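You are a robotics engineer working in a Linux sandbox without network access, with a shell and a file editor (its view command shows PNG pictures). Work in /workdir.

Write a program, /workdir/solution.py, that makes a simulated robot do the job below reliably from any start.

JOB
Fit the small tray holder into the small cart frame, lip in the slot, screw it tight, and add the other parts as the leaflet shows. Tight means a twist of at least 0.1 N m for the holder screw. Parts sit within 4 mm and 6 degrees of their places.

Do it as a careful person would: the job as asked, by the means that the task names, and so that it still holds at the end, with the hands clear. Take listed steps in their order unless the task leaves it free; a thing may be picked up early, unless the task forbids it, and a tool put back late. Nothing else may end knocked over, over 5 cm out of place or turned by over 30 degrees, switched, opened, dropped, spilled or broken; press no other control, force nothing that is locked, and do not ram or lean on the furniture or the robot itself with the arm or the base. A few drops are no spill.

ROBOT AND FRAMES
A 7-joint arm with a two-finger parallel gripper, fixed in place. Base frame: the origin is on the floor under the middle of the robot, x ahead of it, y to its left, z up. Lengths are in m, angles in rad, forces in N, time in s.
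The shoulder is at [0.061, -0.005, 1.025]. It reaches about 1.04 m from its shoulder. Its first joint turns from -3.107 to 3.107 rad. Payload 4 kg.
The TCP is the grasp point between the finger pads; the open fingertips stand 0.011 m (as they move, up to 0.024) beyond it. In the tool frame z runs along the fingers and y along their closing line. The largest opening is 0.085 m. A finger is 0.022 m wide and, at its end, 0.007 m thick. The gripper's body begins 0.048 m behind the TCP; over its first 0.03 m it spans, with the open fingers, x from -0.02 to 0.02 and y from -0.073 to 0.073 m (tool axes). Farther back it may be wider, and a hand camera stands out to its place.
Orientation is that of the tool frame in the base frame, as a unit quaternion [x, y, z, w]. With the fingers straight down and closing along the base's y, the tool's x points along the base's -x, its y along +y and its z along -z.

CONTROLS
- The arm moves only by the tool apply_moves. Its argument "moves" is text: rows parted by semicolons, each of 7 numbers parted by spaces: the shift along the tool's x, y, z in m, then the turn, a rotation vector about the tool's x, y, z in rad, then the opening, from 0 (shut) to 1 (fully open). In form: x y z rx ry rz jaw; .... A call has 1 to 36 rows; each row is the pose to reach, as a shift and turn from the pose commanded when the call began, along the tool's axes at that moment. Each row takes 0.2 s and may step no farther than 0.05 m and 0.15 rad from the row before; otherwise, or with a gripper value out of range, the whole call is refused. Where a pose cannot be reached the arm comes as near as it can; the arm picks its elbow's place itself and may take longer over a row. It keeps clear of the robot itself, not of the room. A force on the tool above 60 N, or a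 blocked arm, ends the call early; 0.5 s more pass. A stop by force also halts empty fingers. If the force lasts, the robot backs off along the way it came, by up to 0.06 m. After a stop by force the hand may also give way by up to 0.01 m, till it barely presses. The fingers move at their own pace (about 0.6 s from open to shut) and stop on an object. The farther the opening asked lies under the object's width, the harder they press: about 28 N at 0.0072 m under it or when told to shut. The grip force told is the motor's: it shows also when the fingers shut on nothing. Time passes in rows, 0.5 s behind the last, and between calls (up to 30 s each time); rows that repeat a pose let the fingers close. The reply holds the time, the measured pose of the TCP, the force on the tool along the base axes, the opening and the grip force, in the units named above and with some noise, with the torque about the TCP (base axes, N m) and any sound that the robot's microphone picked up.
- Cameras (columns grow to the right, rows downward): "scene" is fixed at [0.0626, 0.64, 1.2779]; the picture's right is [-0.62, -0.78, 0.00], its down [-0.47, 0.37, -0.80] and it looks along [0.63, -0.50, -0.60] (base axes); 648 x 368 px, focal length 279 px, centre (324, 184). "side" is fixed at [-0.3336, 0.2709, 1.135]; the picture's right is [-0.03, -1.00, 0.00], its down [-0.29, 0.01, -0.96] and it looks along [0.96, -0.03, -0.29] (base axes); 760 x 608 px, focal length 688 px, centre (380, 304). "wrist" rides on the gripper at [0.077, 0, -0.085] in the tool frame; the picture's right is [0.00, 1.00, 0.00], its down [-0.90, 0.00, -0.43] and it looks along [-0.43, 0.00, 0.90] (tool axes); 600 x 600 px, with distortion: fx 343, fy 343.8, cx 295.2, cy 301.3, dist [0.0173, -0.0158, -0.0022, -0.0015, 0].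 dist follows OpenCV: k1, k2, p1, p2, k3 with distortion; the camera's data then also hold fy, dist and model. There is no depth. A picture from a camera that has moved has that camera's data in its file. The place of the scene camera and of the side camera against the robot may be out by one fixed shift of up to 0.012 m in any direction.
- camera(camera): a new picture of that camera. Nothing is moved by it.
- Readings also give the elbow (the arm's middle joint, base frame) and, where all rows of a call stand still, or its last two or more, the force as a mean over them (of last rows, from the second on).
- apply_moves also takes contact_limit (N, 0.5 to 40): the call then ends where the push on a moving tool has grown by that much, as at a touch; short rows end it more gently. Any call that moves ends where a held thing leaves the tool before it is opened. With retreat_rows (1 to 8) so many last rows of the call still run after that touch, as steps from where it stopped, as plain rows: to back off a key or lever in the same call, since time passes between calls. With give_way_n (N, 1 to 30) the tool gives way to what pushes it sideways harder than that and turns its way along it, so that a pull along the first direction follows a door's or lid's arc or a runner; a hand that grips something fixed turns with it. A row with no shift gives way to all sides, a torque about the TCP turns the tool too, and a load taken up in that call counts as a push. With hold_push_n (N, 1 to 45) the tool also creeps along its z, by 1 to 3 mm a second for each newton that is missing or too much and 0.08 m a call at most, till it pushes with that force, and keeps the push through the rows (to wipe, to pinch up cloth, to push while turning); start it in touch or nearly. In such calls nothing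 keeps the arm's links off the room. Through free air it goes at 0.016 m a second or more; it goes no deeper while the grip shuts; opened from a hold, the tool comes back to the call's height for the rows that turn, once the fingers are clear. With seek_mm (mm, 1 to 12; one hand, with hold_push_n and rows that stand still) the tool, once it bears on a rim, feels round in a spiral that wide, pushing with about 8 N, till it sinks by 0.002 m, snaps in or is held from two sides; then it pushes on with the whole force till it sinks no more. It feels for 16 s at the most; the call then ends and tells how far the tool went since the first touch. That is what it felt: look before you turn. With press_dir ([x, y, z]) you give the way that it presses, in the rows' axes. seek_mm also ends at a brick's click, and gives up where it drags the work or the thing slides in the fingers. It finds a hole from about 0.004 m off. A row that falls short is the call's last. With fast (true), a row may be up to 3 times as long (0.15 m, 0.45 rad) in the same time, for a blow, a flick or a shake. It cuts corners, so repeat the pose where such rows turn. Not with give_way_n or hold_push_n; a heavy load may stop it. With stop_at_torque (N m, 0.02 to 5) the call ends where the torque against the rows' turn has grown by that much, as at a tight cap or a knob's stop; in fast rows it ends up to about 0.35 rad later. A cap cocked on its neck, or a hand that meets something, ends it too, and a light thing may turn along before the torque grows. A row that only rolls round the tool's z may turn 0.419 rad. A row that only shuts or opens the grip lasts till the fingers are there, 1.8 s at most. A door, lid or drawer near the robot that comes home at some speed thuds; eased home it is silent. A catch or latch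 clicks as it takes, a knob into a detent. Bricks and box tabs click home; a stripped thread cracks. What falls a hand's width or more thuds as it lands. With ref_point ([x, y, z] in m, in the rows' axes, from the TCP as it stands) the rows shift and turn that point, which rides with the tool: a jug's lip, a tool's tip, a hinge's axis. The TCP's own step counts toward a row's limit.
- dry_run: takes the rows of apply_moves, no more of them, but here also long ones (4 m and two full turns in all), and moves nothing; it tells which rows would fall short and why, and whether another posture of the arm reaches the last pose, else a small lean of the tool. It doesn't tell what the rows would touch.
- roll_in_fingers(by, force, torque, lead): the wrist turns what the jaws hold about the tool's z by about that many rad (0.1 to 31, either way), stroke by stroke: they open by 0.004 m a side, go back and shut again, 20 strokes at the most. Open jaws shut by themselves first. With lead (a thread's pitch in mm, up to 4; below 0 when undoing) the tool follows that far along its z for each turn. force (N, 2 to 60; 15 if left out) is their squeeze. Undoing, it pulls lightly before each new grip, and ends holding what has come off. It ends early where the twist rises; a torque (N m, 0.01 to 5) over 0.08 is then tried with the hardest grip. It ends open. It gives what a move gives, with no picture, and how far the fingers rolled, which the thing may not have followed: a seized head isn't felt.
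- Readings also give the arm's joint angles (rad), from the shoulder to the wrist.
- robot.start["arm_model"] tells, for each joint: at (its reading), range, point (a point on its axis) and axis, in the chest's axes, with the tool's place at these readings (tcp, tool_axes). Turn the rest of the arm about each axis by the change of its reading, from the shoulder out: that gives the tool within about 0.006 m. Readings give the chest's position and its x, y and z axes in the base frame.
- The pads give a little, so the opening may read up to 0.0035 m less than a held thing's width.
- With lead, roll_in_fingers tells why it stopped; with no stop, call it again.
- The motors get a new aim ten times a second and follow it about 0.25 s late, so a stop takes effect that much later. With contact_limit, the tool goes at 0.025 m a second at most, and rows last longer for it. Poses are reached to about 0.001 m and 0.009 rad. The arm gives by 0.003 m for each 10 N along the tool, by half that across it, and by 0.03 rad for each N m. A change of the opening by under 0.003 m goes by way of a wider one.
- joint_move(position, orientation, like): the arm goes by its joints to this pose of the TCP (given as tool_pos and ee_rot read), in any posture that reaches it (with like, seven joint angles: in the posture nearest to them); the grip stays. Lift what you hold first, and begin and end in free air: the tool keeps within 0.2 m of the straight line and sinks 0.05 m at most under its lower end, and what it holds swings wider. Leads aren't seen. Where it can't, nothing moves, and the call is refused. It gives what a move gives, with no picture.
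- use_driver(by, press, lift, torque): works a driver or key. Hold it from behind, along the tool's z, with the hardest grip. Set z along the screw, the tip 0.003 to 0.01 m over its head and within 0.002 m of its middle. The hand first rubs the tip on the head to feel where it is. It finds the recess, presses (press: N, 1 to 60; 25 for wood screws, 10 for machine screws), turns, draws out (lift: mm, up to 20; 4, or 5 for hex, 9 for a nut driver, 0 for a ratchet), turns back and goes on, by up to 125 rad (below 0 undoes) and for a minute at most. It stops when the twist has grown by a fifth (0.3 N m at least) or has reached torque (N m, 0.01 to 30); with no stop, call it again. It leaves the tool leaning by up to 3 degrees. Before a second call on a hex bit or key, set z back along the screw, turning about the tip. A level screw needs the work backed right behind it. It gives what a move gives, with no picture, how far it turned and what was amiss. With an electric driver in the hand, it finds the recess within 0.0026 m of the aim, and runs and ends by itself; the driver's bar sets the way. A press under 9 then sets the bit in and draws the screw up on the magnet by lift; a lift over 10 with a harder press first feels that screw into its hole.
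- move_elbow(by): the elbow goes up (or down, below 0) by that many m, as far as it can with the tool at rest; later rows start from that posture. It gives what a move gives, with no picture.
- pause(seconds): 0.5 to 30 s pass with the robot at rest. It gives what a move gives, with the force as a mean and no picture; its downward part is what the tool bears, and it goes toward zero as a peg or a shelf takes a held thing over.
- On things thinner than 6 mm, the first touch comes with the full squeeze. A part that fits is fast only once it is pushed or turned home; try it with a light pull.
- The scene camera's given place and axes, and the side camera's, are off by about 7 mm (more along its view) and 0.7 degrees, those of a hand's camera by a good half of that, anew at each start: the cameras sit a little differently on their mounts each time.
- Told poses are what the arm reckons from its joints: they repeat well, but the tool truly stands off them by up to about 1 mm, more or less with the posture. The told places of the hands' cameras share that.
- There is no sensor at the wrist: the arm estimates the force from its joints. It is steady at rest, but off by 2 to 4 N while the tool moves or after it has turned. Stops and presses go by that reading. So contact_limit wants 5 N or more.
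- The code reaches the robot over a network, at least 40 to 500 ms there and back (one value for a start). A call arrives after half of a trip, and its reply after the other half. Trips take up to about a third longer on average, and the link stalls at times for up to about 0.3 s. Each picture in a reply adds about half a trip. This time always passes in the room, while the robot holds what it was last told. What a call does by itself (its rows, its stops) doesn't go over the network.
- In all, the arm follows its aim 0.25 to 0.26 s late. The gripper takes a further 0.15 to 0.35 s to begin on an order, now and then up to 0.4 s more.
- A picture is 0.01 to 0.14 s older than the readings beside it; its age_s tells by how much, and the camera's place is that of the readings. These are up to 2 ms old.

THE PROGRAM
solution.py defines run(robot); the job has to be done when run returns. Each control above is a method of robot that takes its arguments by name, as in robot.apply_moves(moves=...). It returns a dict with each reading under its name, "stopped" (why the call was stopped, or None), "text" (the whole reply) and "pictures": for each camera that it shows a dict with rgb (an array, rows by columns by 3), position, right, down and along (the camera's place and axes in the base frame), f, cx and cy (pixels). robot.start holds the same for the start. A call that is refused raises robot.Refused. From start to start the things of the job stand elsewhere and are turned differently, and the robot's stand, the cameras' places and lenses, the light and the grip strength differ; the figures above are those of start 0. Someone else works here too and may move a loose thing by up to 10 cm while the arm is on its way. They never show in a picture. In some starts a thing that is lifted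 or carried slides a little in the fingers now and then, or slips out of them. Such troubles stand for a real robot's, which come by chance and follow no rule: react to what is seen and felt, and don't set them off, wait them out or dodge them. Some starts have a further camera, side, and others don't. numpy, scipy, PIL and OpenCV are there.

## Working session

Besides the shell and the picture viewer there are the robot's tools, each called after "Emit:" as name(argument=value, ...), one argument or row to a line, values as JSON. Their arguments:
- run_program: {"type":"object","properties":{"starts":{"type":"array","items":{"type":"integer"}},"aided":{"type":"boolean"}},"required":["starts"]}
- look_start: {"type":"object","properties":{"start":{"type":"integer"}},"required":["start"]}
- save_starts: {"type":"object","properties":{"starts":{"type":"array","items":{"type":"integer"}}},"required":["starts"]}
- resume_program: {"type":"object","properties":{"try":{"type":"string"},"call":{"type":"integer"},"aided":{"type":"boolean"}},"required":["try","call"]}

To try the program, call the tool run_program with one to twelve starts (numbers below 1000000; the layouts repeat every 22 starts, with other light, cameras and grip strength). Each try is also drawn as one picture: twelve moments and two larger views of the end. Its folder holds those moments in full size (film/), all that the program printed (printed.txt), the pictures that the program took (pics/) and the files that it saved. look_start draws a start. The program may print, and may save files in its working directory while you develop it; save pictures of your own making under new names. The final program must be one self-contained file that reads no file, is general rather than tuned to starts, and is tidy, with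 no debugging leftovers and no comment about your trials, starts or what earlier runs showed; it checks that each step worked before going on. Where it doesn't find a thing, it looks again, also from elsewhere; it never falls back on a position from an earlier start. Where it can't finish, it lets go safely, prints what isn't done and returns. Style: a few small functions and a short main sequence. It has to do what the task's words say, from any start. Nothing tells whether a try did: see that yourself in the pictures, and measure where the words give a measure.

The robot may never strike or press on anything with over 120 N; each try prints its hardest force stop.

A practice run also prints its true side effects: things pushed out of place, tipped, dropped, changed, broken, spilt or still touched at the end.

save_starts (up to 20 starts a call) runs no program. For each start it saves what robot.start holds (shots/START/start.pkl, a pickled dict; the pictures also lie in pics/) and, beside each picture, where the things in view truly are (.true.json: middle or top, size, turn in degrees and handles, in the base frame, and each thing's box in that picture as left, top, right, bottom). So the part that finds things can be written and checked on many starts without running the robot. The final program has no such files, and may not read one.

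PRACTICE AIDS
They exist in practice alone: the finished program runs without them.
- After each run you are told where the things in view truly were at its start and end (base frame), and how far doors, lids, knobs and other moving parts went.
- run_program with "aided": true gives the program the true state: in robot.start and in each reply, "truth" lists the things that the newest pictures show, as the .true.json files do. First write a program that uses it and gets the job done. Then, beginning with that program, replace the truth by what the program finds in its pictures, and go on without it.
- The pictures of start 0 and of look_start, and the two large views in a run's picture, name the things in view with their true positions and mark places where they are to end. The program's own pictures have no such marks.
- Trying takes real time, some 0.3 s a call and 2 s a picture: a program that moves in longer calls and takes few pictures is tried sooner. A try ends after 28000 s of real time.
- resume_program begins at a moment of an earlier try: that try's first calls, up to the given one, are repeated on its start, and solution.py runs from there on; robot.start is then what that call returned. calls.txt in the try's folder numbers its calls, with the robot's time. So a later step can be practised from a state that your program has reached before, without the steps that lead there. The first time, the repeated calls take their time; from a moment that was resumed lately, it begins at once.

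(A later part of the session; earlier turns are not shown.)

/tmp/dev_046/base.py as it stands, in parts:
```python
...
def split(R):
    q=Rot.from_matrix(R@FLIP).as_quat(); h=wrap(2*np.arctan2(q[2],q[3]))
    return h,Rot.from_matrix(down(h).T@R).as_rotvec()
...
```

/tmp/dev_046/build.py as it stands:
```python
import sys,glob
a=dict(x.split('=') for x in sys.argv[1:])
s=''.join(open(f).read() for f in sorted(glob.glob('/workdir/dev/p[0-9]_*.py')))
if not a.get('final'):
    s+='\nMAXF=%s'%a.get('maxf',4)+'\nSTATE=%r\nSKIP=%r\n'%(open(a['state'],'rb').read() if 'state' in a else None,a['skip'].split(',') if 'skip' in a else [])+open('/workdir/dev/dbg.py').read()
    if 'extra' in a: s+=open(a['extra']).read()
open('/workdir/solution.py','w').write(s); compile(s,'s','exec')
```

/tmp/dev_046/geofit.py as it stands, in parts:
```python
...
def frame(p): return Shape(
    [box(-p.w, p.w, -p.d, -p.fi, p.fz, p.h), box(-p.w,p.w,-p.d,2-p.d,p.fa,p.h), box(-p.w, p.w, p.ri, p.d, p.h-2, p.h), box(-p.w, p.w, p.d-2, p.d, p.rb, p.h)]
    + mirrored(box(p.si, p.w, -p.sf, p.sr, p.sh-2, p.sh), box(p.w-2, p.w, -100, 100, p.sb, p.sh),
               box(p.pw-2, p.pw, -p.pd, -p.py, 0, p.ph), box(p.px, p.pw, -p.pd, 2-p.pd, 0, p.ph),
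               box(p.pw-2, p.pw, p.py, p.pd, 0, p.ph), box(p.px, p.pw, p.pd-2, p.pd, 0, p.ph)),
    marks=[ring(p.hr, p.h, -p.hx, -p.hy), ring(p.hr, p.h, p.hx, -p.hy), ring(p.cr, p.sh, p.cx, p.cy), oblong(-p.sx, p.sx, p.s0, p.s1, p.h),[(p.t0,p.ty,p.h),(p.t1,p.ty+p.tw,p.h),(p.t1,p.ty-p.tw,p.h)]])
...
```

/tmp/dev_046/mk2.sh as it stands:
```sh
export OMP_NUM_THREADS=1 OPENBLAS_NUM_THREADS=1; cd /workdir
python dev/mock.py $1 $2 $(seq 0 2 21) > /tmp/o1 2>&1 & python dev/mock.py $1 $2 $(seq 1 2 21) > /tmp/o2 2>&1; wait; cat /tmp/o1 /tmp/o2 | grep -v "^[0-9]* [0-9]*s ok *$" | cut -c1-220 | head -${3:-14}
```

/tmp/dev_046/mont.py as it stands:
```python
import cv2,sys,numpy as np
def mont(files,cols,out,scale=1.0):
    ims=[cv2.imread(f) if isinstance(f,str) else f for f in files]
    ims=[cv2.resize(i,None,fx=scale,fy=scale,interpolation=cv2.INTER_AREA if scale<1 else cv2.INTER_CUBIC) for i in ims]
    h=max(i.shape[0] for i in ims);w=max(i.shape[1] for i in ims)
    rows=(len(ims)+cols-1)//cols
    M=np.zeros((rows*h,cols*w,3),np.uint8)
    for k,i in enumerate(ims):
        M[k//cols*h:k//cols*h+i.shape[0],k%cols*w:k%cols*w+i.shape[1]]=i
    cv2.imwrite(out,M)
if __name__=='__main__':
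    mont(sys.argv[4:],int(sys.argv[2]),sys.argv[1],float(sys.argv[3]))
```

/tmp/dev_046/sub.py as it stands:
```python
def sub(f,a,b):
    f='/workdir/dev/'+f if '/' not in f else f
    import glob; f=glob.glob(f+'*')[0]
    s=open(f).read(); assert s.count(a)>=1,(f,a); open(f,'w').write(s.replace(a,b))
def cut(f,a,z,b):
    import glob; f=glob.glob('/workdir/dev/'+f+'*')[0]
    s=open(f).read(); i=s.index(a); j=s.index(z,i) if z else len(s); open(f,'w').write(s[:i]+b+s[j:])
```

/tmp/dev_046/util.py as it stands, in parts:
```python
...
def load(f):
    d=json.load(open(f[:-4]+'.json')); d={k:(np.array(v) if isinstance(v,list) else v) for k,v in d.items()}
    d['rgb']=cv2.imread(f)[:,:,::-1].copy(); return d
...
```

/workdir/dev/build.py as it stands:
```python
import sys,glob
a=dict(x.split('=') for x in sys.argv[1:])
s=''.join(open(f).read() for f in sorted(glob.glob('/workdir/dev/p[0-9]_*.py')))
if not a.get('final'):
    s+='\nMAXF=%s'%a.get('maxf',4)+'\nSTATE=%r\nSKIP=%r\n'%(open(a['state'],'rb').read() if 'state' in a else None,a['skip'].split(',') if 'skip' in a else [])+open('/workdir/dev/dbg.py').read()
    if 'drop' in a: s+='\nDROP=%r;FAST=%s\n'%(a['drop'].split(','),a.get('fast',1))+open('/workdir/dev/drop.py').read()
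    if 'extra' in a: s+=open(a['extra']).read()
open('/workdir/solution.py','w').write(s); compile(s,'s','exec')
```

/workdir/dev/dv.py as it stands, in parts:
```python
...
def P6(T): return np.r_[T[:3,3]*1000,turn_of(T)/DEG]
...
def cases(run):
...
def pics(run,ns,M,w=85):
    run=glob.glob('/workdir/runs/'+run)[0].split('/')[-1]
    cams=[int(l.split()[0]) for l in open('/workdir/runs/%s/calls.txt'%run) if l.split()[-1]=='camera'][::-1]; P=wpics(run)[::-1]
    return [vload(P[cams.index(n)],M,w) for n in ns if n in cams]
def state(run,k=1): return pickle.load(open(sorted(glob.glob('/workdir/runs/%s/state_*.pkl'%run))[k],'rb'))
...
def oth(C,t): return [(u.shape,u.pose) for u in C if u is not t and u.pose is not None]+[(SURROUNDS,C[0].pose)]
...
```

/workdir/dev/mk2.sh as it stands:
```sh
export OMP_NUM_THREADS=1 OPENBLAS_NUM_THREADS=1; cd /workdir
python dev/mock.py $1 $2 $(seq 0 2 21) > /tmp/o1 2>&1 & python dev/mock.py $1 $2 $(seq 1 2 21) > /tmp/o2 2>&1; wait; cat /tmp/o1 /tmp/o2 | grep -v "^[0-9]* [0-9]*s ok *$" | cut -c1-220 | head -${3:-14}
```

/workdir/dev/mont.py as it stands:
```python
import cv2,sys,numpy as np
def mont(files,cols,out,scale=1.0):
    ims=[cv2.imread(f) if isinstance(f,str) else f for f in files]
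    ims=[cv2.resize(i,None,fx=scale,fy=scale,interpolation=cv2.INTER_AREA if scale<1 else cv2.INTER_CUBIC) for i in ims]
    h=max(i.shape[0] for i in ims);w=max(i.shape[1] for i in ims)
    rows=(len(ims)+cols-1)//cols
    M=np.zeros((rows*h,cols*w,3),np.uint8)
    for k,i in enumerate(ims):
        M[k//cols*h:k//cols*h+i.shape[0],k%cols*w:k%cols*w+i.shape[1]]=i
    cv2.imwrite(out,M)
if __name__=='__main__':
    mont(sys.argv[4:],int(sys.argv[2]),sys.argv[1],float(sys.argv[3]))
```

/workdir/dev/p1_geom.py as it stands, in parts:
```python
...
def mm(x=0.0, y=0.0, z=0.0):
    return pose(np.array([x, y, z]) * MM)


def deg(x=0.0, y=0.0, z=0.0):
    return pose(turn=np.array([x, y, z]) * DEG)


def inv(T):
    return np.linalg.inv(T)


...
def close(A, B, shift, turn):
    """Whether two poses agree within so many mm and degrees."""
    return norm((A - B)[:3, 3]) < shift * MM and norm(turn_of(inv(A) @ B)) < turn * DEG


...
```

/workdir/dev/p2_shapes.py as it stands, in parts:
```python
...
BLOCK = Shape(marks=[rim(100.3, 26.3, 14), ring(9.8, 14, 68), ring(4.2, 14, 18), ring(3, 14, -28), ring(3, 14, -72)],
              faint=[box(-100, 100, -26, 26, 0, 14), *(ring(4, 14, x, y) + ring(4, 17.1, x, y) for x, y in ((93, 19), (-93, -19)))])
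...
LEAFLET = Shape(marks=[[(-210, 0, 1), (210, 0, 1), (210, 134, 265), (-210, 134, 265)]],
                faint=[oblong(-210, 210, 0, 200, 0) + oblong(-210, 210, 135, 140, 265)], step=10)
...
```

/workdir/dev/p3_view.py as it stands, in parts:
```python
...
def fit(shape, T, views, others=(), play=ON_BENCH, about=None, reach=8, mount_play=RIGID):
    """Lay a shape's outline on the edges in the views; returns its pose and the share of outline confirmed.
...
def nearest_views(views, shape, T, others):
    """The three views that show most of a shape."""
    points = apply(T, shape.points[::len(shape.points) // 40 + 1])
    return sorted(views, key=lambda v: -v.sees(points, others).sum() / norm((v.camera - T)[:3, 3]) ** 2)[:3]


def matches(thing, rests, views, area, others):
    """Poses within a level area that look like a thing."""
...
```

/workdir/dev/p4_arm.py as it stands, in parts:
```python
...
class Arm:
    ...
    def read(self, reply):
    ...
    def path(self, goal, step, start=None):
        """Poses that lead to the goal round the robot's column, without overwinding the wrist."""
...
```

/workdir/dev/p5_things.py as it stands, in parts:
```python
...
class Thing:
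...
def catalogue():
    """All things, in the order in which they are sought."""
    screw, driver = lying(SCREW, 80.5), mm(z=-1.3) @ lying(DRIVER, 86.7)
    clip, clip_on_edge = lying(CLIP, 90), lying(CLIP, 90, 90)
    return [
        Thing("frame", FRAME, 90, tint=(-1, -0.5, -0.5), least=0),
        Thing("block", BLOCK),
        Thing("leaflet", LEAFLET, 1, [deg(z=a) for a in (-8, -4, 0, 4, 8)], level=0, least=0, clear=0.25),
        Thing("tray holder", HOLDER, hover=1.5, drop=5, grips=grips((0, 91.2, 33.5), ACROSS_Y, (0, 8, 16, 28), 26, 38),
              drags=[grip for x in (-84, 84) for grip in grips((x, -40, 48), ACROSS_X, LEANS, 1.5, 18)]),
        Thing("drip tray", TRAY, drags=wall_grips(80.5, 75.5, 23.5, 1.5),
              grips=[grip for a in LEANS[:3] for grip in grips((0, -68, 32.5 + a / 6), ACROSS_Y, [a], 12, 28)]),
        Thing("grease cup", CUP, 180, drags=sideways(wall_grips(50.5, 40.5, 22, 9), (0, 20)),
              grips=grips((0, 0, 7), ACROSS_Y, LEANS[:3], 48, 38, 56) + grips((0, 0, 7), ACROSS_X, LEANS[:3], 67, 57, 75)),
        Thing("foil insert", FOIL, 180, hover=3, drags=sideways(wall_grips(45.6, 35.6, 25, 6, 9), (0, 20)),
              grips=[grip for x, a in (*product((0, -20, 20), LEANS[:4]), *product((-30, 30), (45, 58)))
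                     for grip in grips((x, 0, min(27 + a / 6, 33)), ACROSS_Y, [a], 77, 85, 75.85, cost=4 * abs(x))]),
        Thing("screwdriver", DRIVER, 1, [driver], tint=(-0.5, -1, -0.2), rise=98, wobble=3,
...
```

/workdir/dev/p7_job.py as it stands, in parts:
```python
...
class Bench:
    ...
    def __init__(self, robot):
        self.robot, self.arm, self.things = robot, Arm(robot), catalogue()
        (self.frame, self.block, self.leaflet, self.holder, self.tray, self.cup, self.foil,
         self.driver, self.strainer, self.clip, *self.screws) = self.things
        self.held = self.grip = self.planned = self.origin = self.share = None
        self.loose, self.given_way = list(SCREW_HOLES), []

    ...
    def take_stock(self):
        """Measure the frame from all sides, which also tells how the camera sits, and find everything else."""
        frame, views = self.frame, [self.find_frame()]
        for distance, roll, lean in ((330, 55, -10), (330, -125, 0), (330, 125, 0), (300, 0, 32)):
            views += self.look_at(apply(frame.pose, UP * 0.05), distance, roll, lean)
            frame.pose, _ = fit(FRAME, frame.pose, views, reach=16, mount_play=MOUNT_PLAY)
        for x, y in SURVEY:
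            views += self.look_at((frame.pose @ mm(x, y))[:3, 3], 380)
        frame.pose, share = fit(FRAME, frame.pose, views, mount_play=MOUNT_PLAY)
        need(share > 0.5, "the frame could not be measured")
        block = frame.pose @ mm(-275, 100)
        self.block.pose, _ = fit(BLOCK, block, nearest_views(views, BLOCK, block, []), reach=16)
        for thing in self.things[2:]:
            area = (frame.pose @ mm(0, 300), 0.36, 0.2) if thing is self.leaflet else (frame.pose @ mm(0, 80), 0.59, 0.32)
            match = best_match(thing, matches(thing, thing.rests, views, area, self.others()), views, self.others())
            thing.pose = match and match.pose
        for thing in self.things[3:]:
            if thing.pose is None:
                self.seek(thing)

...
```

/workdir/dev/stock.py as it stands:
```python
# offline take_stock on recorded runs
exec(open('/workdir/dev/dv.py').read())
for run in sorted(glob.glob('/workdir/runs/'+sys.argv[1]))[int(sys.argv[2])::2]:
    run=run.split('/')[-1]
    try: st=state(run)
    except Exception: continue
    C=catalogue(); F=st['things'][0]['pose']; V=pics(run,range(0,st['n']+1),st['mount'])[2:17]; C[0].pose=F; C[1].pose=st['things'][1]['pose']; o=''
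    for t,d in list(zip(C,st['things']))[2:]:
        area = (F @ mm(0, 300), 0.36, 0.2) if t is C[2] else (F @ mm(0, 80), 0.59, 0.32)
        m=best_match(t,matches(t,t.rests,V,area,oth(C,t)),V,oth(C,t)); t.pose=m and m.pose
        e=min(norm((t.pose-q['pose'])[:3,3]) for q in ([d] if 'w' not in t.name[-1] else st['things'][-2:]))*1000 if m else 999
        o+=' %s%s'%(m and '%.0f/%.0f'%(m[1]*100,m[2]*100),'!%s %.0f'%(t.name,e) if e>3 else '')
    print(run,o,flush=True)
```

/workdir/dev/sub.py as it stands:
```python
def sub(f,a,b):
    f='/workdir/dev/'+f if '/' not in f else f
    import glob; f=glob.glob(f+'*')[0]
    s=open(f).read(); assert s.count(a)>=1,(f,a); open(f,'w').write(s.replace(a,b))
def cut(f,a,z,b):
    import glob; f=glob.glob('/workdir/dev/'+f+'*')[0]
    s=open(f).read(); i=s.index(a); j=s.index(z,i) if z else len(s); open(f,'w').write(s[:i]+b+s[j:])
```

```bash
cd /workdir; cat > /tmp/t.py <<'E'
exec(open('/workdir/dev/dv.py').read())
for run in sorted(glob.glob('/workdir/runs/069_*')+glob.glob('/workdir/runs/061_*')+glob.glob('/workdir/runs/058_*'))[int(sys.argv[1])::2]:
    run=run.split('/')[-1]
    try: st=state(run)
    except Exception: continue
    C=catalogue(); F=st['things'][0]['pose']; V=pics(run,range(0,st['n']+1),st['mount'])[2:17]; C[0].pose=F
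    B=F@mm(-275,100); T,s=fit(BLOCK,B,nearest_views(V,BLOCK,B,[]),reach=16)
    o=''
    for tint in ((1,0,0),(0.5,-0.5,0),(0,-1,1),(1,-2,0)):
        t=Thing('block',BLOCK,tint=tint,level=1,least=0)
        t0=time.time()
        L=sorted(matches(t,t.rests,V,(F @ mm(0, 80), 0.59, 0.32),oth(C,C[1])),key=lambda m:-m.share)
        o+=' | %.2f/%.2f %s'%(L[0].share,L[0].score,'ok' if close(L[0].pose,T,2,2) else P6(inv(B)@L[0].pose)[[0,1,5]].round()) if L else '| none'
    print(run[-3:],'%.2f'%s,P6(inv(B)@T)[[0,1,5]].round(1),o,flush=True)
E
python /tmp/t.py 0 > /tmp/o0 & python /tmp/t.py 1 > /tmp/o1; wait; cat /tmp/o0 /tmp/o1 | tr -s ' ' | cut -c1-170
```

```text
112 1.00 [0.1 0.2 0. ] | 1.00/0.31 ok | 1.00/0.22 ok | 0.19/0.08 [-134. -223. -92.] | 1.00/0.48 ok
114 1.00 [-0.8 0.6 0. ] | 1.00/0.32 ok | 1.00/0.25 ok | 0.27/0.08 [ 211. -222. 15.] | 1.00/0.56 ok
116 1.00 [-0.1 0.4 0. ] | 1.00/0.36 ok | 1.00/0.29 ok | 1.00/0.11 ok | 1.00/0.69 ok
118 1.00 [0.2 0.1 0. ] | 1.00/0.31 ok | 1.00/0.24 ok | 0.20/0.08 [-161. -102. 92.] | 1.00/0.57 ok
120 1.00 [-0.2 0.1 0. ] | 1.00/0.35 ok | 1.00/0.27 ok | 0.17/0.08 [-193. -66. 90.] | 1.00/0.62 ok
122 1.00 [-0.4 0.2 -0. ] | 1.00/0.37 ok | 1.00/0.27 ok | 0.23/0.08 [-146. -132. -68.] | 1.00/0.64 ok
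124 1.00 [-0.3 0.2 -0. ] | 1.00/0.39 ok | 1.00/0.34 ok | 1.00/0.15 ok | 1.00/0.85 ok
126 1.00 [-0.5 -0.2 0. ] | 1.00/0.36 ok | 1.00/0.33 ok | 1.00/0.17 ok | 1.00/0.84 ok
128 1.00 [-1.2 -0.4 0.1] | 1.00/0.31 ok | 1.00/0.24 ok | 0.21/0.09 [-137. -203. -90.] | 1.00/0.55 ok
130 1.00 [0. 0.4 0. ] | 1.00/0.32 ok | 1.00/0.25 ok | 0.19/0.08 [-133. -162. -75.] | 1.00/0.57 ok
132 1.00 [-0.3 0.2 0. ] | 1.00/0.31 ok | 1.00/0.24 ok | 0.18/0.09 [-113. -135. -54.] | 1.00/0.53 ok
t38 1.00 [ 0. 0. -0.] | 1.00/0.33 ok | 1.00/0.28 ok | 1.00/0.12 ok | 1.00/0.70 ok
133 1.00 [-0.1 0.3 0. ] | 1.00/0.36 ok | 1.00/0.27 ok | 0.49/0.09 [-100. 0. -180.] | 1.00/0.65 ok
135 1.00 [-0.2 0.4 0. ] | 1.00/0.38 ok | 1.00/0.28 ok | 0.21/0.09 [-141. -155. -78.] | 1.00/0.63 ok
137 1.00 [0.1 0.2 0.1] | 1.00/0.34 ok | 1.00/0.26 ok | 0.24/0.08 [249. 95. 13.] | 1.00/0.63 ok
139 1.00 [-0.7 0.1 0.1] | 1.00/0.30 ok | 1.00/0.23 ok | 0.15/0.07 [-174. -173. 85.] | 1.00/0.51 ok
141 1.00 [-0.1 0.2 0. ] | 0.24/0.38 [135. 210. -73.] | 0.25/0.27 [131. 218. 108.] | 0.19/0.11 [-141. -111. -79.] | 1.00/0.52 ok
143 1.00 [0.1 0.2 0. ] | 1.00/0.33 ok | 1.00/0.26 ok | 1.00/0.09 ok | 1.00/0.64 ok
113 1.00 [-0.1 0.1 0. ] | 1.00/0.34 ok | 1.00/0.25 ok | 0.19/0.09 [-141. -155. -78.] | 1.00/0.56 ok
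115 0.99 [ 0.2 0.4 -0. ] | 1.00/0.29 ok | 1.00/0.22 ok | 0.17/0.08 [ -84. -106. -169.] | 1.00/0.52 ok
117 1.00 [-0.2 0.2 0. ] | 1.00/0.26 ok | 1.00/0.23 ok | 0.24/0.07 [ 313. -130. 2.] | 1.00/0.44 ok
119 1.00 [-0.3 0.3 0. ] | 1.00/0.28 ok | 1.00/0.21 ok | 0.19/0.11 [-164. -112. 96.] | 0.25/0.51 [131. 216. -72.]
121 1.00 [-0.1 0.3 -0. ] | 1.00/0.36 ok | 1.00/0.28 ok | 0.19/0.08 [-151. -192. 65.] | 1.00/0.66 ok
123 1.00 [0.9 0.5 0. ] | 1.00/0.33 ok | 1.00/0.25 ok | 0.20/0.08 [-172. -166. 88.] | 1.00/0.57 ok
125 1.00 [ 0.1 0.6 -0. ] | 1.00/0.32 ok | 1.00/0.25 ok | 0.27/0.08 [ 4. 26. 120.] | 1.00/0.57 ok
127 1.00 [0. 0.2 0. ] | 1.00/0.34 ok | 1.00/0.30 ok | 1.00/0.13 ok | 1.00/0.76 ok
129 1.00 [0. 0.5 0. ] | 1.00/0.37 ok | 1.00/0.27 ok | 0.18/0.08 [ -97. -12. -155.] | 1.00/0.61 ok
131 0.99 [-0.1 0.3 0.1] | 0.99/0.33 ok | 0.99/0.29 ok | 0.23/0.08 [-143. -199. -92.] | 0.99/0.58 ok
t16 1.00 [ 0. -0.2 0. ] | 1.00/0.31 ok | 1.00/0.23 ok | 0.22/0.08 [-149. -224. -90.] | 1.00/0.52 ok
t82 1.00 [-0.4 0.3 0. ] | 1.00/0.35 ok | 1.00/0.30 ok | 1.00/0.13 ok | 1.00/0.73 ok
134 1.00 [0.1 0.3 0. ] | 1.00/0.31 ok | 1.00/0.25 ok | 0.30/0.08 [-131. -281. -87.] | 1.00/0.56 ok
136 1.00 [-0. 0.4 -0. ] | 1.00/0.32 ok | 1.00/0.25 ok | 0.21/0.08 [-173. -208. -89.] | 1.00/0.54 ok
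138 1.00 [-0.1 0.4 0. ] | 1.00/0.34 ok | 1.00/0.26 ok | 0.28/0.09 [-146. -198. 95.] | 1.00/0.58 ok
140 0.98 [ 0.1 0. -0. ] | 1.00/0.35 ok | 1.00/0.29 ok | 1.00/0.11 ok | 1.00/0.71 ok
142 1.00 [ 0.4 -0. 0. ] | 1.00/0.33 ok | 1.00/0.24 ok | 0.15/0.08 [-196. -74. 91.] | 1.00/0.55 ok
144 1.00 [-1.2 -0.4 0. ] | 1.00/0.36 ok | 1.00/0.27 ok | 0.20/0.08 [-160. -146. -63.] | 1.00/0.62 ok
```

```bash
cd /workdir; cat > /tmp/e.py <<'E'
exec(open('/workdir/dev/sub.py').read())
sub('p5','''        Thing("block", BLOCK),
        Thing("leaflet", LEAFLET, 1, [deg(z=a) for a in (-8, -4, 0, 4, 8)], level=0, least=0, clear=0.25),
''','''        Thing("leaflet", LEAFLET, 1, [deg(z=a) for a in (-8, -4, 0, 4, 8)], level=0, least=0, clear=0.25),
        Thing("wooden block", BLOCK, tint=(1, -1, 0), level=1),
''')
sub('p7','(self.frame, self.block, self.leaflet, self.holder','(self.frame, self.leaflet, self.block, self.holder')
sub('p7','''        block = frame.pose @ mm(-275, 100)
        self.block.pose, _ = fit(BLOCK, block, nearest_views(views, BLOCK, block, []), reach=16)
        for thing in self.things[2:]:
''','''        for thing in self.things[1:]:
''')
sub('p7','''        for thing in self.things[3:]:
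''','''        for thing in self.things[2:]:
''')
import glob,pickle,os
if not os.path.exists('/workdir/dev/.swapped'):
    for f in glob.glob('/workdir/runs/*/cases.pkl'):
        try: L=pickle.load(open(f,'rb'))
        except Exception as e: continue
        for c in L: c['poses'][1],c['poses'][2]=c['poses'][2],c['poses'][1]
        try: pickle.dump(L,open(f,'wb'))
        except Exception as e: print(f,e); break
    for f in glob.glob('/workdir/runs/*/state_*.pkl'):
        try: s=pickle.load(open(f,'rb'))
        except Exception as e: continue
        s['things'][1],s['things'][2]=s['things'][2],s['things'][1]
        try: pickle.dump(s,open(f,'wb'))
        except Exception as e: print(f,e); break
    open('/workdir/dev/.swapped','w')
E
python /tmp/e.py; sed -i "s/; C\[1\].pose=st\['things'\]\[1\]\['pose'\]//; s/st\['things'\]))\[2:\]/st['things']))[1:]/; s/if t is C\[2\]/if t is C[1]/" dev/stock.py; grep -n "things\[1\]\|things\[2\]\|C\[1\]\|C\[2\]\|block\|leaflet" dev/mock.py dev/drop.py | cut -c1-250; (python dev/stock.py '06[19]_*' 0 > /tmp/o0 &  python dev/stock.py '06[19]_*' 1 > /tmp/o1; wait); cat /tmp/o0 /tmp/o1
```

```text
061_start124  88/30 100/64 86/45 95/59 96/66 94/55 90/42 85/53 90/53 94/40 88/37
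061_start126  78/19 100/64 78/49 92/55 100/65 94/62 87/44 91/40 94/46 92/39 90/37
061_start128  67/50 100/43 89/44 97/57 97/66 96/58 93/40 87/53 95/48 91/41 89/37
061_start130  92/25 100/47 89/48 98/59 97/67 94/57 96/43 97/55 92/49 92/43 89/36
061_start132  92/41 100/43 87/45 98/55 97/66 96/54 98/45 83/55 93/54 91/39 80/38
061_start38  82/17 100/55 83/49 95/58 99/66 94/61 87/44 93/45 93/48 89/39 89/36
069_start133  91/21 100/52 89/44 95/56 92/67 95/56 96/43 93/54 97/59 93/35 76/37
069_start135  89/26 100/54 80/45 97/56 94/65 96/57 94/44 97/54 95/54 88/40 90/38
069_start137  92/50 100/50 88/47 98/55 100/66 98/58 93/42 90/53 92/53 90/40 92/35
069_start139  90/30 100/41 88/43 99/58 94/67 94/58 95/41 77/50 94/51 91/37 80/41
069_start141  61/22 100/42 83/48 93/54 99/66 91/55 95/42 93/57 90/55 92/39 90/36
069_start143  86/34 100/57 86/45 96/56 99/64 95/55 94/42 91/58 93/48 90/37 83/40
061_start125  72/45!leaflet 8 100/45 93/51 97/57 100/67 94/60 90/45 91/53 91/52 91/41 87/41
061_start127  86/51 100/56 82/48 98/56 89/67 97/57 88/46 92/52 96/46 92/40 90/35
061_start129  81/23 100/52 84/43 91/54 99/66 97/55 95/44 86/54 82/54 89/41 85/36
061_start131  93/47 99/54 86/46 97/54 100/63 93/55 94/43 92/58 92/49 93/38 87/35
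061_start16  87/14 100/43 86/49 98/53 99/64 96/55 94/43 96/48 96/48 97/33 76/35
061_start82  87/18 100/57 84/49 96/57 100/66 96/59 84/44 96/47 94/47 89/38 88/36
069_start134  88/18 100/46 89/45 98/58 94/62 87/59 89/43 93/53 89/47 87/45 89/41
069_start136  97/32 100/44 89/47 96/54 95/66 97/55 96/41 96/56 97/53 90/38 88/36
069_start138  94/22 100/47 89/44 99/59 98/69 95/58 94/43 95/53 94/47 94/43 89/45
069_start140  85/34 98/62 85/45 97/53 96/63 94/50 91/44 93/57 97/52 90/34 90/32
069_start142  85/49 100/44 83/47 98/56 100/66 92/57 94/45 87/41 94/49 90/43 95/37
069_start144  74/51 100/50 85/44 98/55 96/70 89/56 96/43 88/55 92/50 90/39 90/37
```

```bash
cd /workdir; python dev/build.py maxf=1; timeout 560 sh dev/mk2.sh | cut -c1-200 | head -20; python dev/build.py maxf=20
```

```text
(no output)
```

```bash
cd /workdir; cat dev/mk2.sh; ls -la /tmp/mock | head -30 | awk '{print $5,$8,$9}' | tr '\n' ';'; tail -n 2 /tmp/mock/log13 /tmp/mock/log16 | cut -c1-200; time python dev/mock.py 13 | head
```

```text
export OMP_NUM_THREADS=1 OPENBLAS_NUM_THREADS=1; cd /workdir
python dev/mock.py $1 $2 $(seq 0 2 21) > /tmp/o1 2>&1 & python dev/mock.py $1 $2 $(seq 1 2 21) > /tmp/o2 2>&1; wait; cat /tmp/o1 /tmp/o2 | grep -v "^[0-9]* [0-9]*s ok *$" | cut -c1-220 | head -${3:-14}
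  ;12288 17:00 .;4096 16:41 ..;232775 17:00 cases.pkl;3435 16:56 log0;55992 16:55 log1;13256 15:37 log10;13539 15:37 log11;15644 15:37 log12;12730 15:42 log13;12398 15:38 log14;12522 15:37 log15;1922 15:39 log16;12651 15:38 log17;15613 15:39 log18;16061 15:38 log19;16947 15:36 log2;14967 15:40 log20;14154 15:38 log21;5538 16:56 log3;14898 15:36 log4;14640 17:00 log5;14102 15:36 log6;16199 15:37 log7;15814 15:37 log8;12726 15:37 log9;2467 17:00 state_000.pkl;2788 15:42 state_018.pkl;2948 08:52 state_020.pkl;2948 15:36 state_022.pkl;==> /tmp/mock/log13 <==
   @288 confirm hose clip 0.90 moved [ 0.  0.  0.  0.  0. -0.] [106.    0.   76.8] y-0 t0.0 
END calls 290 cpu 12 []

==> /tmp/mock/log16 <==
Stopped: the hand cannot get at the second screw. Not done: clear the frame, fit the holder, put in the first screw, put in the second screw, tighten the screws, put the screwdriver back, hang in the 
END calls 19 cpu 228 ['@18 the hand cannot get at the second screw', '@18 the hand cannot get at the second screw', '@18 the hand cannot get at the second screw', '@18 the hand cannot get at the secon
13 288s ['Stopped: the hand cannot get at the strainer. Not done: put '] ['@257 the hand cannot get at the strainer']  [-117.6  170.6    0. ] y-149 t0.0 
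real	4m48.739s
user	4m46.874s
sys	0m0.302s
```

```bash
cd /workdir; pkill -f mock.py; grep -n "275\|things" dev/mock.py | cut -c1-330
```

```text
44:        for t,u in zip(w.things,C): t.pose=u.pose
```

```bash
cd /workdir; sed -n 28,60p dev/mock.py | cut -c1-330
```

```text
    elif -.55<th.pose[2,2]<-.45: th.pose=pose((*th.middle()[:2],BENCH_Z))@deg(z=np.arctan2(th.pose[1,2],th.pose[0,2])/DEG)@[*th.rests,*th.falls][1]
Bench.seek=seek
def shake(C,rng,fall):
    for t in rng.permutation(C[3:])[:3]:
        for _ in range(99):
            a=rng.uniform(0,6.3); T=pose(rng.uniform(.04,.1)*np.array([np.cos(a),np.sin(a),0]))@t.pose
            if fall: T=pose((*apply(T,t.shape.middle)[:2],BENCH_Z))@deg(z=rng.uniform(0,360))@[*t.rests,*t.falls][rng.integers(len(t.rests)+len(t.falls))]
            if not collides([(t.shape,np.eye(4))],[T,mm(z=1)@T],oth(C,t),5): t.pose=T; break
A=dict(x.split('=') for x in sys.argv[1:] if '=' in x)
for s in [int(x) for x in sys.argv[1:] if x.isdigit()]:
    os.chdir('/workdir'); F,C=scene(s); os.chdir('/tmp/mock'); R=Fake(); R.th=None; FAULTS.clear(); t0=time.time()
    if C[7].pose is None: C[7].pose=F@mm(-450,30)@deg(z=-70)@C[7].rests[0]
    for k,t in enumerate(C):
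        if t.pose is None: t.pose=F@mm(-160,200)
    if 'seed' in A: shake(C,np.random.default_rng(int(A['seed'])*100+s),'fall' in sys.argv)
    def stock(w):
        for t,u in zip(w.things,C): t.pose=u.pose
    Bench.take_stock=stock; o=io.StringIO()
    with contextlib.redirect_stdout(o): run2(R)
    o=o.getvalue(); open('/tmp/mock/log%d'%s,'w').write(o); st=[l[:60] for l in o.splitlines() if l.startswith('Stopped')]
    bad=[t for t in C if st and t.name in st[0].split('.')[0]]
    print(s,'%.0fs'%(time.time()-t0),st or 'ok',FAULTS[:1] or '',R.bad[:4] or '',*[FP(t.pose) for t in bad],o[-500:] if 'CRASH' in FAULTS else '',flush=True)
```

```bash
cd /workdir; grep -n "def scene" -A12 dev/*.py | cut -c1-300 | head -40
```

```text
dev/offplan.py:3:def scene(s):
dev/offplan.py-4-    F=FR[s]; F=pose((F[0,3],F[1,3],.74),np.arctan2(F[1,0],F[0,0])*UP); C=catalogue(); C[0].pose=F; C[1].pose=F@mm(-275,100); C[2].pose=F@mm(*{8:(4,208),9:(73,209),10:(3,240),15:(50,237)}.get(s,(0,225)))
dev/offplan.py-5-    tr=truth_of(s)
dev/offplan.py-6-    if s==10: tr.append(dict(name='screwdriver',centre=(.528,.497,.755),yaw=-18,tilt=0))
dev/offplan.py-7-    for th in C[3:]:
dev/offplan.py-8-        key={'first screw':'r screw','second screw':'r screw','screwdriver':'driver'}.get(th.name,th.name)
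dev/offplan.py-9-        t=next((t for t in tr if key in t['name']),None)
dev/offplan.py-10-        if not t: continue
dev/offplan.py-11-        tr.remove(t); T=pose((*t['centre'][:2],.74))@deg(z=t['yaw'])
dev/offplan.py-12-        if 'holder' in th.name: T=T@mm(0,3.5)
dev/offplan.py-13-        if 'driver' in th.name: T=T@deg(z=180)@th.rests[0]
dev/offplan.py-14-        if 'clip' in th.name and t['centre'][2]<.752: T=T@th.rests[1]
dev/offplan.py-15-        th.pose=T
```

```bash
cd /workdir; sed -i 's/C\[1\].pose=F@mm(-275,100); C\[2\].pose=/C[2].pose=F@mm(-275,100); C[1].pose=/' dev/offplan.py; python dev/build.py maxf=1; timeout 560 sh dev/mk2.sh | cut -c1-200 | head -20; cat /tmp/o1 /tmp/o2 | wc -l; python dev/build.py maxf=20
```

```text
16 95s ['Stopped: the hand cannot get at the second screw. Not done: '] ['@18 the hand cannot get at the second screw']  [-49.2 122.3   0. ] y-0 t0.0 
7 25s ok  ['reach@164', 'reach@170'] 
22
```

Emit:
run_program(
  starts=[145,146,147,148,149,150,151,152,153,154,155,156],
  aided=true,
)

```text
start 145: the program ran to its end; ended at 1214 s after 410 calls; force stops 0; side effects: none; picture: runs/070_start145/film.png
truly, at the start (base frame, m): small tray holder middle [0.429, 0.17, 0.769], turned -99.0 degrees; grease cup middle [0.39, -0.352, 0.755], turned 111.0 degrees; foil insert middle [0.388, -0.53, 0.756], turned 151.0 degrees; small drip tray middle [0.628, -0.449, 0.763], turned 37.0 degrees; drain strainer middle [0.696, 0.019, 0.754], turned 121.0 degrees; holder screw middle [0.499, -0.063, 0.751], turned -177.0 degrees; holder screw middle [0.572, 0.08, 0.751], turned 92.0 degrees; hose clip middle [0.683, 0.283, 0.757], turned 109.0 degrees; cross screwdriver middle [0.467, 0.324, 0.755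], turned -10.0 degrees
truly, at the end (base frame, m): small tray holder middle [0.527, -0.105, 0.816], turned -90.0 degrees; grease cup middle [0.53, -0.107, 0.776], turned 90.0 degrees; foil insert middle [0.53, -0.107, 0.779], turned 90.0 degrees; small drip tray middle [0.531, -0.105, 0.83], turned -90.0 degrees; drain strainer middle [0.531, -0.105, 0.816], turned 118.0 degrees; holder screw middle [0.43, -0.048, 0.82], turned 168.0 degrees; holder screw middle [0.43, -0.164, 0.82], turned 23.0 degrees; hose clip middle [0.529, -0.212, 0.834], turned -90.0 degrees; grease catcher leaflet middle [0.854, -0.17, 0.873], turned -90.0 degrees
END calls 410 ['@76 the hand met something on its way', '@77 the tray holder left the fingers', '@339 stopped in row 8: the held thing left the tool; the commande', '@340 the drip tray left the fingers']

start 146: the program ran to its end; ended at 1246 s after 384 calls; force stops 0; side effects: none; picture: runs/070_start146/film.png
truly, at the start (base frame, m): small tray holder middle [0.537, -0.081, 0.769], turned -130.0 degrees; grease cup middle [0.205, -0.356, 0.755], turned 136.0 degrees; foil insert middle [0.134, -0.483, 0.756], turned 138.0 degrees; small drip tray middle [0.315, -0.575, 0.763], turned -92.0 degrees; drain strainer middle [0.476, -0.244, 0.754], turned 157.0 degrees; holder screw middle [0.777, -0.063, 0.751], turned -27.0 degrees; holder screw middle [0.638, -0.358, 0.751], turned -115.0 degrees; hose clip middle [0.703, -0.298, 0.757], turned 130.0 degrees
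truly, at the end (base frame, m): small tray holder middle [0.44, -0.305, 0.816], turned -135.0 degrees; grease cup middle [0.441, -0.309, 0.776], turned -135.0 degrees; foil insert middle [0.44, -0.31, 0.779], turned -135.0 degrees; small drip tray middle [0.443, -0.307, 0.83], turned -135.0 degrees; drain strainer middle [0.443, -0.307, 0.816], turned 66.0 degrees; holder screw middle [0.411, -0.197, 0.82], turned -98.0 degrees; holder screw middle [0.329, -0.279, 0.82], turned -152.0 degrees; hose clip middle [0.365, -0.383, 0.834], turned -135.0 degrees; grease catcher leaflet middle [0.655, -0.554, 0.873], turned -134.0 degrees
END calls 383 ['@294 refused joint_move', '@299 a pose is out of reach']

start 147: the program ran to its end; ended at 1170 s after 399 calls; force stops 0; side effects: none; picture: runs/070_start147/film.png
truly, at the start (base frame, m): small tray holder middle [0.469, 0.049, 0.769], turned 173.0 degrees; grease cup middle [0.482, -0.392, 0.755], turned -6.0 degrees; foil insert middle [0.388, -0.54, 0.756], turned 134.0 degrees; small drip tray middle [0.66, -0.471, 0.763], turned -6.0 degrees; drain strainer middle [0.729, 0.102, 0.754], turned 90.0 degrees; holder screw middle [0.84, 0.095, 0.751], turned 117.0 degrees; holder screw middle [0.716, -0.228, 0.751], turned -76.0 degrees; hose clip middle [0.565, -0.153, 0.757], turned -179.0 degrees; cross screwdriver middle [0.554, 0.255, 0.755], turned -11.0 degrees
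truly, at the end (base frame, m): small tray holder middle [0.527, -0.205, 0.816], turned -90.0 degrees; grease cup middle [0.53, -0.207, 0.776], turned -91.0 degrees; foil insert middle [0.53, -0.207, 0.779], turned 90.0 degrees; small drip tray middle [0.53, -0.205, 0.83], turned -90.0 degrees; drain strainer middle [0.531, -0.205, 0.816], turned 59.0 degrees; holder screw middle [0.43, -0.264, 0.82], turned 11.0 degrees; holder screw middle [0.43, -0.148, 0.82], turned -85.0 degrees; hose clip middle [0.529, -0.312, 0.834], turned -90.0 degrees
END calls 399 ['@50 stopped in row 15: the held thing left the tool; the command', '@51 the hose clip left the fingers']

start 148: the program ran to its end; ended at 1285 s after 413 calls; force stops 0; side effects: none; picture: runs/070_start148/film.png
truly, at the start (base frame, m): small tray holder middle [0.723, -0.038, 0.769], turned -135.0 degrees; grease cup middle [0.292, -0.415, 0.755], turned 17.0 degrees; foil insert middle [0.177, -0.538, 0.756], turned -135.0 degrees; small drip tray middle [0.47, -0.576, 0.763], turned -60.0 degrees; drain strainer middle [0.53, -0.117, 0.754], turned -43.0 degrees; holder screw middle [0.669, -0.281, 0.751], turned 158.0 degrees; hose clip middle [0.704, -0.209, 0.757], turned -113.0 degrees
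truly, at the end (base frame, m): small tray holder middle [0.581, -0.305, 0.816], turned -135.0 degrees; grease cup middle [0.584, -0.308, 0.776], turned 45.0 degrees; foil insert middle [0.584, -0.308, 0.779], turned 45.0 degrees; small drip tray middle [0.584, -0.308, 0.83], turned -135.0 degrees; drain strainer middle [0.584, -0.308, 0.816], turned -73.0 degrees; holder screw middle [0.553, -0.197, 0.82], turned -107.0 degrees; holder screw middle [0.471, -0.279, 0.82], turned 47.0 degrees; hose clip middle [0.507, -0.383, 0.834], turned -136.0 degrees
END calls 413 ['@69 the fingers missed the first screw']

start 149: the program ran to its end; ended at 1158 s after 365 calls; force stops 0; side effects: none; picture: runs/070_start149/film.png
truly, at the start (base frame, m): small tray holder middle [0.397, 0.139, 0.769], turned -1.0 degrees; grease cup middle [0.57, -0.071, 0.755], turned -92.0 degrees; foil insert middle [0.455, -0.615, 0.756], turned 16.0 degrees; small drip tray middle [0.484, -0.403, 0.763], turned 19.0 degrees; drain strainer middle [0.529, 0.188, 0.754], turned 147.0 degrees; holder screw middle [0.742, 0.153, 0.751], turned 74.0 degrees; holder screw middle [0.685, 0.232, 0.751], turned -101.0 degrees; hose clip middle [0.704, -0.027, 0.757], turned 152.0 degrees
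truly, at the end (base frame, m): small tray holder middle [0.527, -0.105, 0.816], turned -90.0 degrees; grease cup middle [0.53, -0.106, 0.776], turned -90.0 degrees; foil insert middle [0.53, -0.105, 0.779], turned -90.0 degrees; small drip tray middle [0.531, -0.106, 0.83], turned -91.0 degrees; drain strainer middle [0.53, -0.106, 0.816], turned 113.0 degrees; holder screw middle [0.43, -0.164, 0.82], turned 4.0 degrees; holder screw middle [0.43, -0.048, 0.82], turned -173.0 degrees; hose clip middle [0.529, -0.212, 0.834], turned 90.0 degrees; grease catcher leaflet middle [0.861, -0.164, 0.873], turned -91.0 degrees
END calls 365 []

start 150: the program ran to its end; ended at 1945 s after 626 calls; force stops 0; side effects: none; picture: runs/070_start150/film.png
truly, at the start (base frame, m): small tray holder middle [0.374, 0.126, 0.769], turned -92.0 degrees; grease cup middle [0.42, -0.349, 0.755], turned 50.0 degrees; foil insert middle [0.342, -0.561, 0.756], turned -19.0 degrees; small drip tray middle [0.593, -0.429, 0.763], turned 1.0 degrees; drain strainer middle [0.527, -0.171, 0.754], turned -127.0 degrees; holder screw middle [0.509, -0.077, 0.751], turned -101.0 degrees; holder screw middle [0.512, 0.162, 0.751], turned 15.0 degrees; hose clip middle [0.398, -0.014, 0.757], turned -146.0 degrees; cross screwdriver middle [0.465, 0.269, 0.755], turned 2.0 degrees
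truly, at the end (base frame, m): small tray holder middle [0.477, -0.156, 0.816], turned -90.0 degrees; grease cup middle [0.48, -0.157, 0.776], turned 90.0 degrees; foil insert middle [0.48, -0.156, 0.779], turned -90.0 degrees; small drip tray middle [0.48, -0.155, 0.83], turned -90.0 degrees; drain strainer middle [0.48, -0.155, 0.816], turned -127.0 degrees; holder screw middle [0.38, -0.214, 0.82], turned -80.0 degrees; holder screw middle [0.38, -0.098, 0.82], turned -55.0 degrees; hose clip middle [0.479, -0.262, 0.834], turned 90.0 degrees; grease catcher leaflet middle [0.788, -0.115, 0.873], turned -90.0 degrees
END calls 626 ['@197 the held thing fell', '@198 the screwdriver left the fingers', '@210 the screwdriver is not where it was', '@221 the screwdriver is not where it was', '@233 the screwdriver is not where it was', '@244 the screwdriver is not where it was', '@256 the screwdriver is not where it was', '@267 the screwdriver is not where it was', '@331 the screwdriver left the fingers', '@437 the held thing fell', '@438 the screwdriver left the fingers', '@556 stopped in row 8: the held thing left the tool; the commande', '@557 the hose clip left the fingers', '@574 the hose clip is not where it was']

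start 151: the program ran to its end; ended at 1682 s after 528 calls; force stops 0; side effects: none; picture: runs/070_start151/film.png
truly, at the start (base frame, m): small tray holder middle [0.496, -0.002, 0.769], turned -88.0 degrees; grease cup middle [0.506, -0.491, 0.755], turned 138.0 degrees; foil insert middle [0.446, -0.701, 0.756], turned 54.0 degrees; small drip tray middle [0.719, -0.601, 0.763], turned -116.0 degrees; drain strainer middle [0.595, -0.236, 0.754], turned 122.0 degrees; holder screw middle [0.63, 0.032, 0.751], turned 68.0 degrees; holder screw middle [0.741, 0.052, 0.751], turned -90.0 degrees; hose clip middle [0.743, 0.093, 0.749], turned 177.0 degrees; cross screwdriver middle [0.629, 0.188, 0.755], turned -1.0 degrees
truly, at the end (base frame, m): small tray holder middle [0.577, -0.255, 0.816], turned -90.0 degrees; grease cup middle [0.58, -0.256, 0.776], turned 90.0 degrees; foil insert middle [0.581, -0.256, 0.779], turned 90.0 degrees; small drip tray middle [0.582, -0.254, 0.83], turned -90.0 degrees; drain strainer middle [0.581, -0.254, 0.816], turned 120.0 degrees; holder screw middle [0.48, -0.198, 0.82], turned 24.0 degrees; holder screw middle [0.48, -0.314, 0.82], turned 135.0 degrees; hose clip middle [0.579, -0.362, 0.834], turned -90.0 degrees
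END calls 528 ['@236 the screwdriver sits askew in the fingers', '@364 the foil insert left the fingers']

start 152: the program ran to its end; ended at 1420 s after 492 calls; force stops 0; side effects: none; picture: runs/070_start152/film.png
truly, at the start (base frame, m): small tray holder middle [0.271, 0.383, 0.769], turned -45.0 degrees; grease cup middle [0.412, 0.107, 0.755], turned -117.0 degrees; foil insert middle [0.753, -0.137, 0.756], turned -151.0 degrees; small drip tray middle [0.724, 0.091, 0.763], turned 55.0 degrees; drain strainer middle [0.579, 0.232, 0.754], turned 56.0 degrees; holder screw middle [0.602, 0.376, 0.751], turned -148.0 degrees; holder screw middle [0.571, 0.165, 0.751], turned -9.0 degrees; hose clip middle [0.282, 0.163, 0.757], turned -39.0 degrees
truly, at the end (base frame, m): small tray holder middle [0.518, 0.227, 0.816], turned -45.0 degrees; grease cup middle [0.521, 0.229, 0.776], turned -45.0 degrees; foil insert middle [0.52, 0.23, 0.779], turned 135.0 degrees; small drip tray middle [0.52, 0.231, 0.83], turned -45.0 degrees; drain strainer middle [0.52, 0.231, 0.816], turned 59.0 degrees; holder screw middle [0.409, 0.199, 0.82], turned -7.0 degrees; holder screw middle [0.491, 0.117, 0.82], turned -134.0 degrees; hose clip middle [0.595, 0.153, 0.834], turned -45.0 degrees
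END calls 492 ['@70 the second screw left the fingers', '@92 the second screw cannot be put there as it is held']

start 153: the program ran to its end; ended at 1191 s after 403 calls; force stops 0; side effects: none; picture: runs/070_start153/film.png
truly, at the start (base frame, m): small tray holder middle [0.341, 0.302, 0.769], turned -58.0 degrees; grease cup middle [0.618, -0.072, 0.755], turned 112.0 degrees; foil insert middle [0.704, -0.195, 0.756], turned -27.0 degrees; small drip tray middle [0.857, -0.04, 0.763], turned -121.0 degrees; drain strainer middle [0.657, 0.118, 0.754], turned -23.0 degrees; holder screw middle [0.497, 0.499, 0.751], turned -37.0 degrees; holder screw middle [0.524, 0.567, 0.751], turned -84.0 degrees; hose clip middle [0.585, 0.432, 0.757], turned -92.0 degrees; cross screwdriver middle [0.239, 0.414, 0.755], turned 46.0 degrees; grease catcher leaflet middle [0.831, 0.381, 0.873], turned -43.0 degrees
truly, at the end (base frame, m): small tray holder middle [0.589, 0.156, 0.816], turned -45.0 degrees; grease cup middle [0.591, 0.157, 0.776], turned 135.0 degrees; foil insert middle [0.592, 0.157, 0.779], turned -45.0 degrees; small drip tray middle [0.591, 0.159, 0.83], turned -45.0 degrees; drain strainer middle [0.591, 0.159, 0.816], turned -11.0 degrees; holder screw middle [0.562, 0.046, 0.82], turned -109.0 degrees; holder screw middle [0.48, 0.128, 0.82], turned -157.0 degrees; hose clip middle [0.666, 0.082, 0.834], turned 135.0 degrees
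END calls 403 ['@46 the fingers missed the strainer']

start 154: the program ran to its end; ended at 1656 s after 544 calls; force stops 0; side effects: none; picture: runs/070_start154/film.png
truly, at the start (base frame, m): small tray holder middle [0.283, 0.402, 0.769], turned -38.0 degrees; grease cup middle [0.605, 0.047, 0.755], turned 129.0 degrees; foil insert middle [0.787, -0.012, 0.756], turned 98.0 degrees; small drip tray middle [0.757, 0.229, 0.763], turned 154.0 degrees; drain strainer middle [0.521, 0.264, 0.754], turned -140.0 degrees; holder screw middle [0.598, 0.487, 0.751], turned 141.0 degrees; holder screw middle [0.592, 0.34, 0.751], turned -101.0 degrees; hose clip middle [0.468, 0.613, 0.757], turned 4.0 degrees
truly, at the end (base frame, m): small tray holder middle [0.518, 0.297, 0.816], turned -45.0 degrees; grease cup middle [0.521, 0.299, 0.776], turned 135.0 degrees; foil insert middle [0.52, 0.3, 0.779], turned 134.0 degrees; small drip tray middle [0.521, 0.3, 0.83], turned -45.0 degrees; drain strainer middle [0.52, 0.3, 0.816], turned -75.0 degrees; holder screw middle [0.409, 0.27, 0.82], turned 62.0 degrees; holder screw middle [0.491, 0.188, 0.82], turned 39.0 degrees; hose clip middle [0.595, 0.224, 0.834], turned -45.0 degrees
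END calls 544 ['@42 the strainer is not where it was', '@59 stopped in row 8: the held thing left the tool; the commande', '@60 the strainer left the fingers', '@99 the held thing fell', '@100 the second screw left the fingers', '@276 stopped in row 3: the held thing left the tool; the commande', '@277 the screwdriver left the fingers', '@405 stopped in row 1: the held thing left the tool; the commande', '@406 the screwdriver left the fingers']

start 155: the program ran to its end; ended at 1945 s after 661 calls; force stops 0; side effects: none; picture: runs/070_start155/film.png
truly, at the start (base frame, m): small tray holder middle [0.482, 0.229, 0.769], turned 92.0 degrees; grease cup middle [0.456, -0.266, 0.755], turned 25.0 degrees; foil insert middle [0.507, -0.518, 0.756], turned 20.0 degrees; small drip tray middle [0.725, -0.398, 0.763], turned -104.0 degrees; drain strainer middle [0.675, 0.372, 0.754], turned -57.0 degrees; holder screw middle [0.631, 0.014, 0.751], turned -120.0 degrees; hose clip middle [0.652, -0.021, 0.757], turned -89.0 degrees
truly, at the end (base frame, m): small tray holder middle [0.577, -0.055, 0.816], turned -90.0 degrees; grease cup middle [0.58, -0.056, 0.776], turned -90.0 degrees; foil insert middle [0.581, -0.056, 0.779], turned -90.0 degrees; small drip tray middle [0.58, -0.056, 0.83], turned -91.0 degrees; drain strainer middle [0.581, -0.056, 0.816], turned -92.0 degrees; holder screw middle [0.48, 0.002, 0.82], turned 116.0 degrees; holder screw middle [0.48, -0.114, 0.82], turned 173.0 degrees; hose clip middle [0.579, -0.162, 0.834], turned -89.0 degrees
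END calls 661 ['@87 stopped in row 19: the held thing left the tool; the command', '@88 the tray holder left the fingers', '@98 the hand cannot get at the tray holder', '@105 the hand cannot get at the first screw', '@113 the hand cannot get at the tray holder', '@127 the held thing fell', '@128 the screwdriver left the fingers', '@144 the held thing fell', '@145 the screwdriver left the fingers', '@584 the hose clip is not where it was']

start 156: the program ran to its end; ended at 1568 s after 522 calls; force stops 0; side effects: none; picture: runs/070_start156/film.png
truly, at the start (base frame, m): small tray holder middle [0.331, 0.285, 0.769], turned -41.0 degrees; grease cup middle [0.521, 0.148, 0.755], turned 139.0 degrees; foil insert middle [0.802, -0.247, 0.756], turned -121.0 degrees; small drip tray middle [0.779, -0.035, 0.763], turned -48.0 degrees; drain strainer middle [0.655, 0.148, 0.754], turned 74.0 degrees; holder screw middle [0.506, 0.255, 0.751], turned 135.0 degrees; holder screw middle [0.514, 0.289, 0.751], turned -80.0 degrees; hose clip middle [0.417, 0.392, 0.749], turned 66.0 degrees
truly, at the end (base frame, m): small tray holder middle [0.589, 0.156, 0.816], turned -45.0 degrees; grease cup middle [0.592, 0.158, 0.776], turned -45.0 degrees; foil insert middle [0.592, 0.158, 0.779], turned 135.0 degrees; small drip tray middle [0.592, 0.159, 0.83], turned -45.0 degrees; drain strainer middle [0.592, 0.158, 0.816], turned 102.0 degrees; holder screw middle [0.48, 0.128, 0.82], turned -114.0 degrees; holder screw middle [0.562, 0.046, 0.82], turned -59.0 degrees; hose clip middle [0.666, 0.082, 0.834], turned -45.0 degrees
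END calls 522 ['@109 the tray holder is not where it was', '@230 stopped in row 3: the held thing left the tool; the commande', '@231 the screwdriver left the fingers', '@411 the foil insert does not sit as it should']
```

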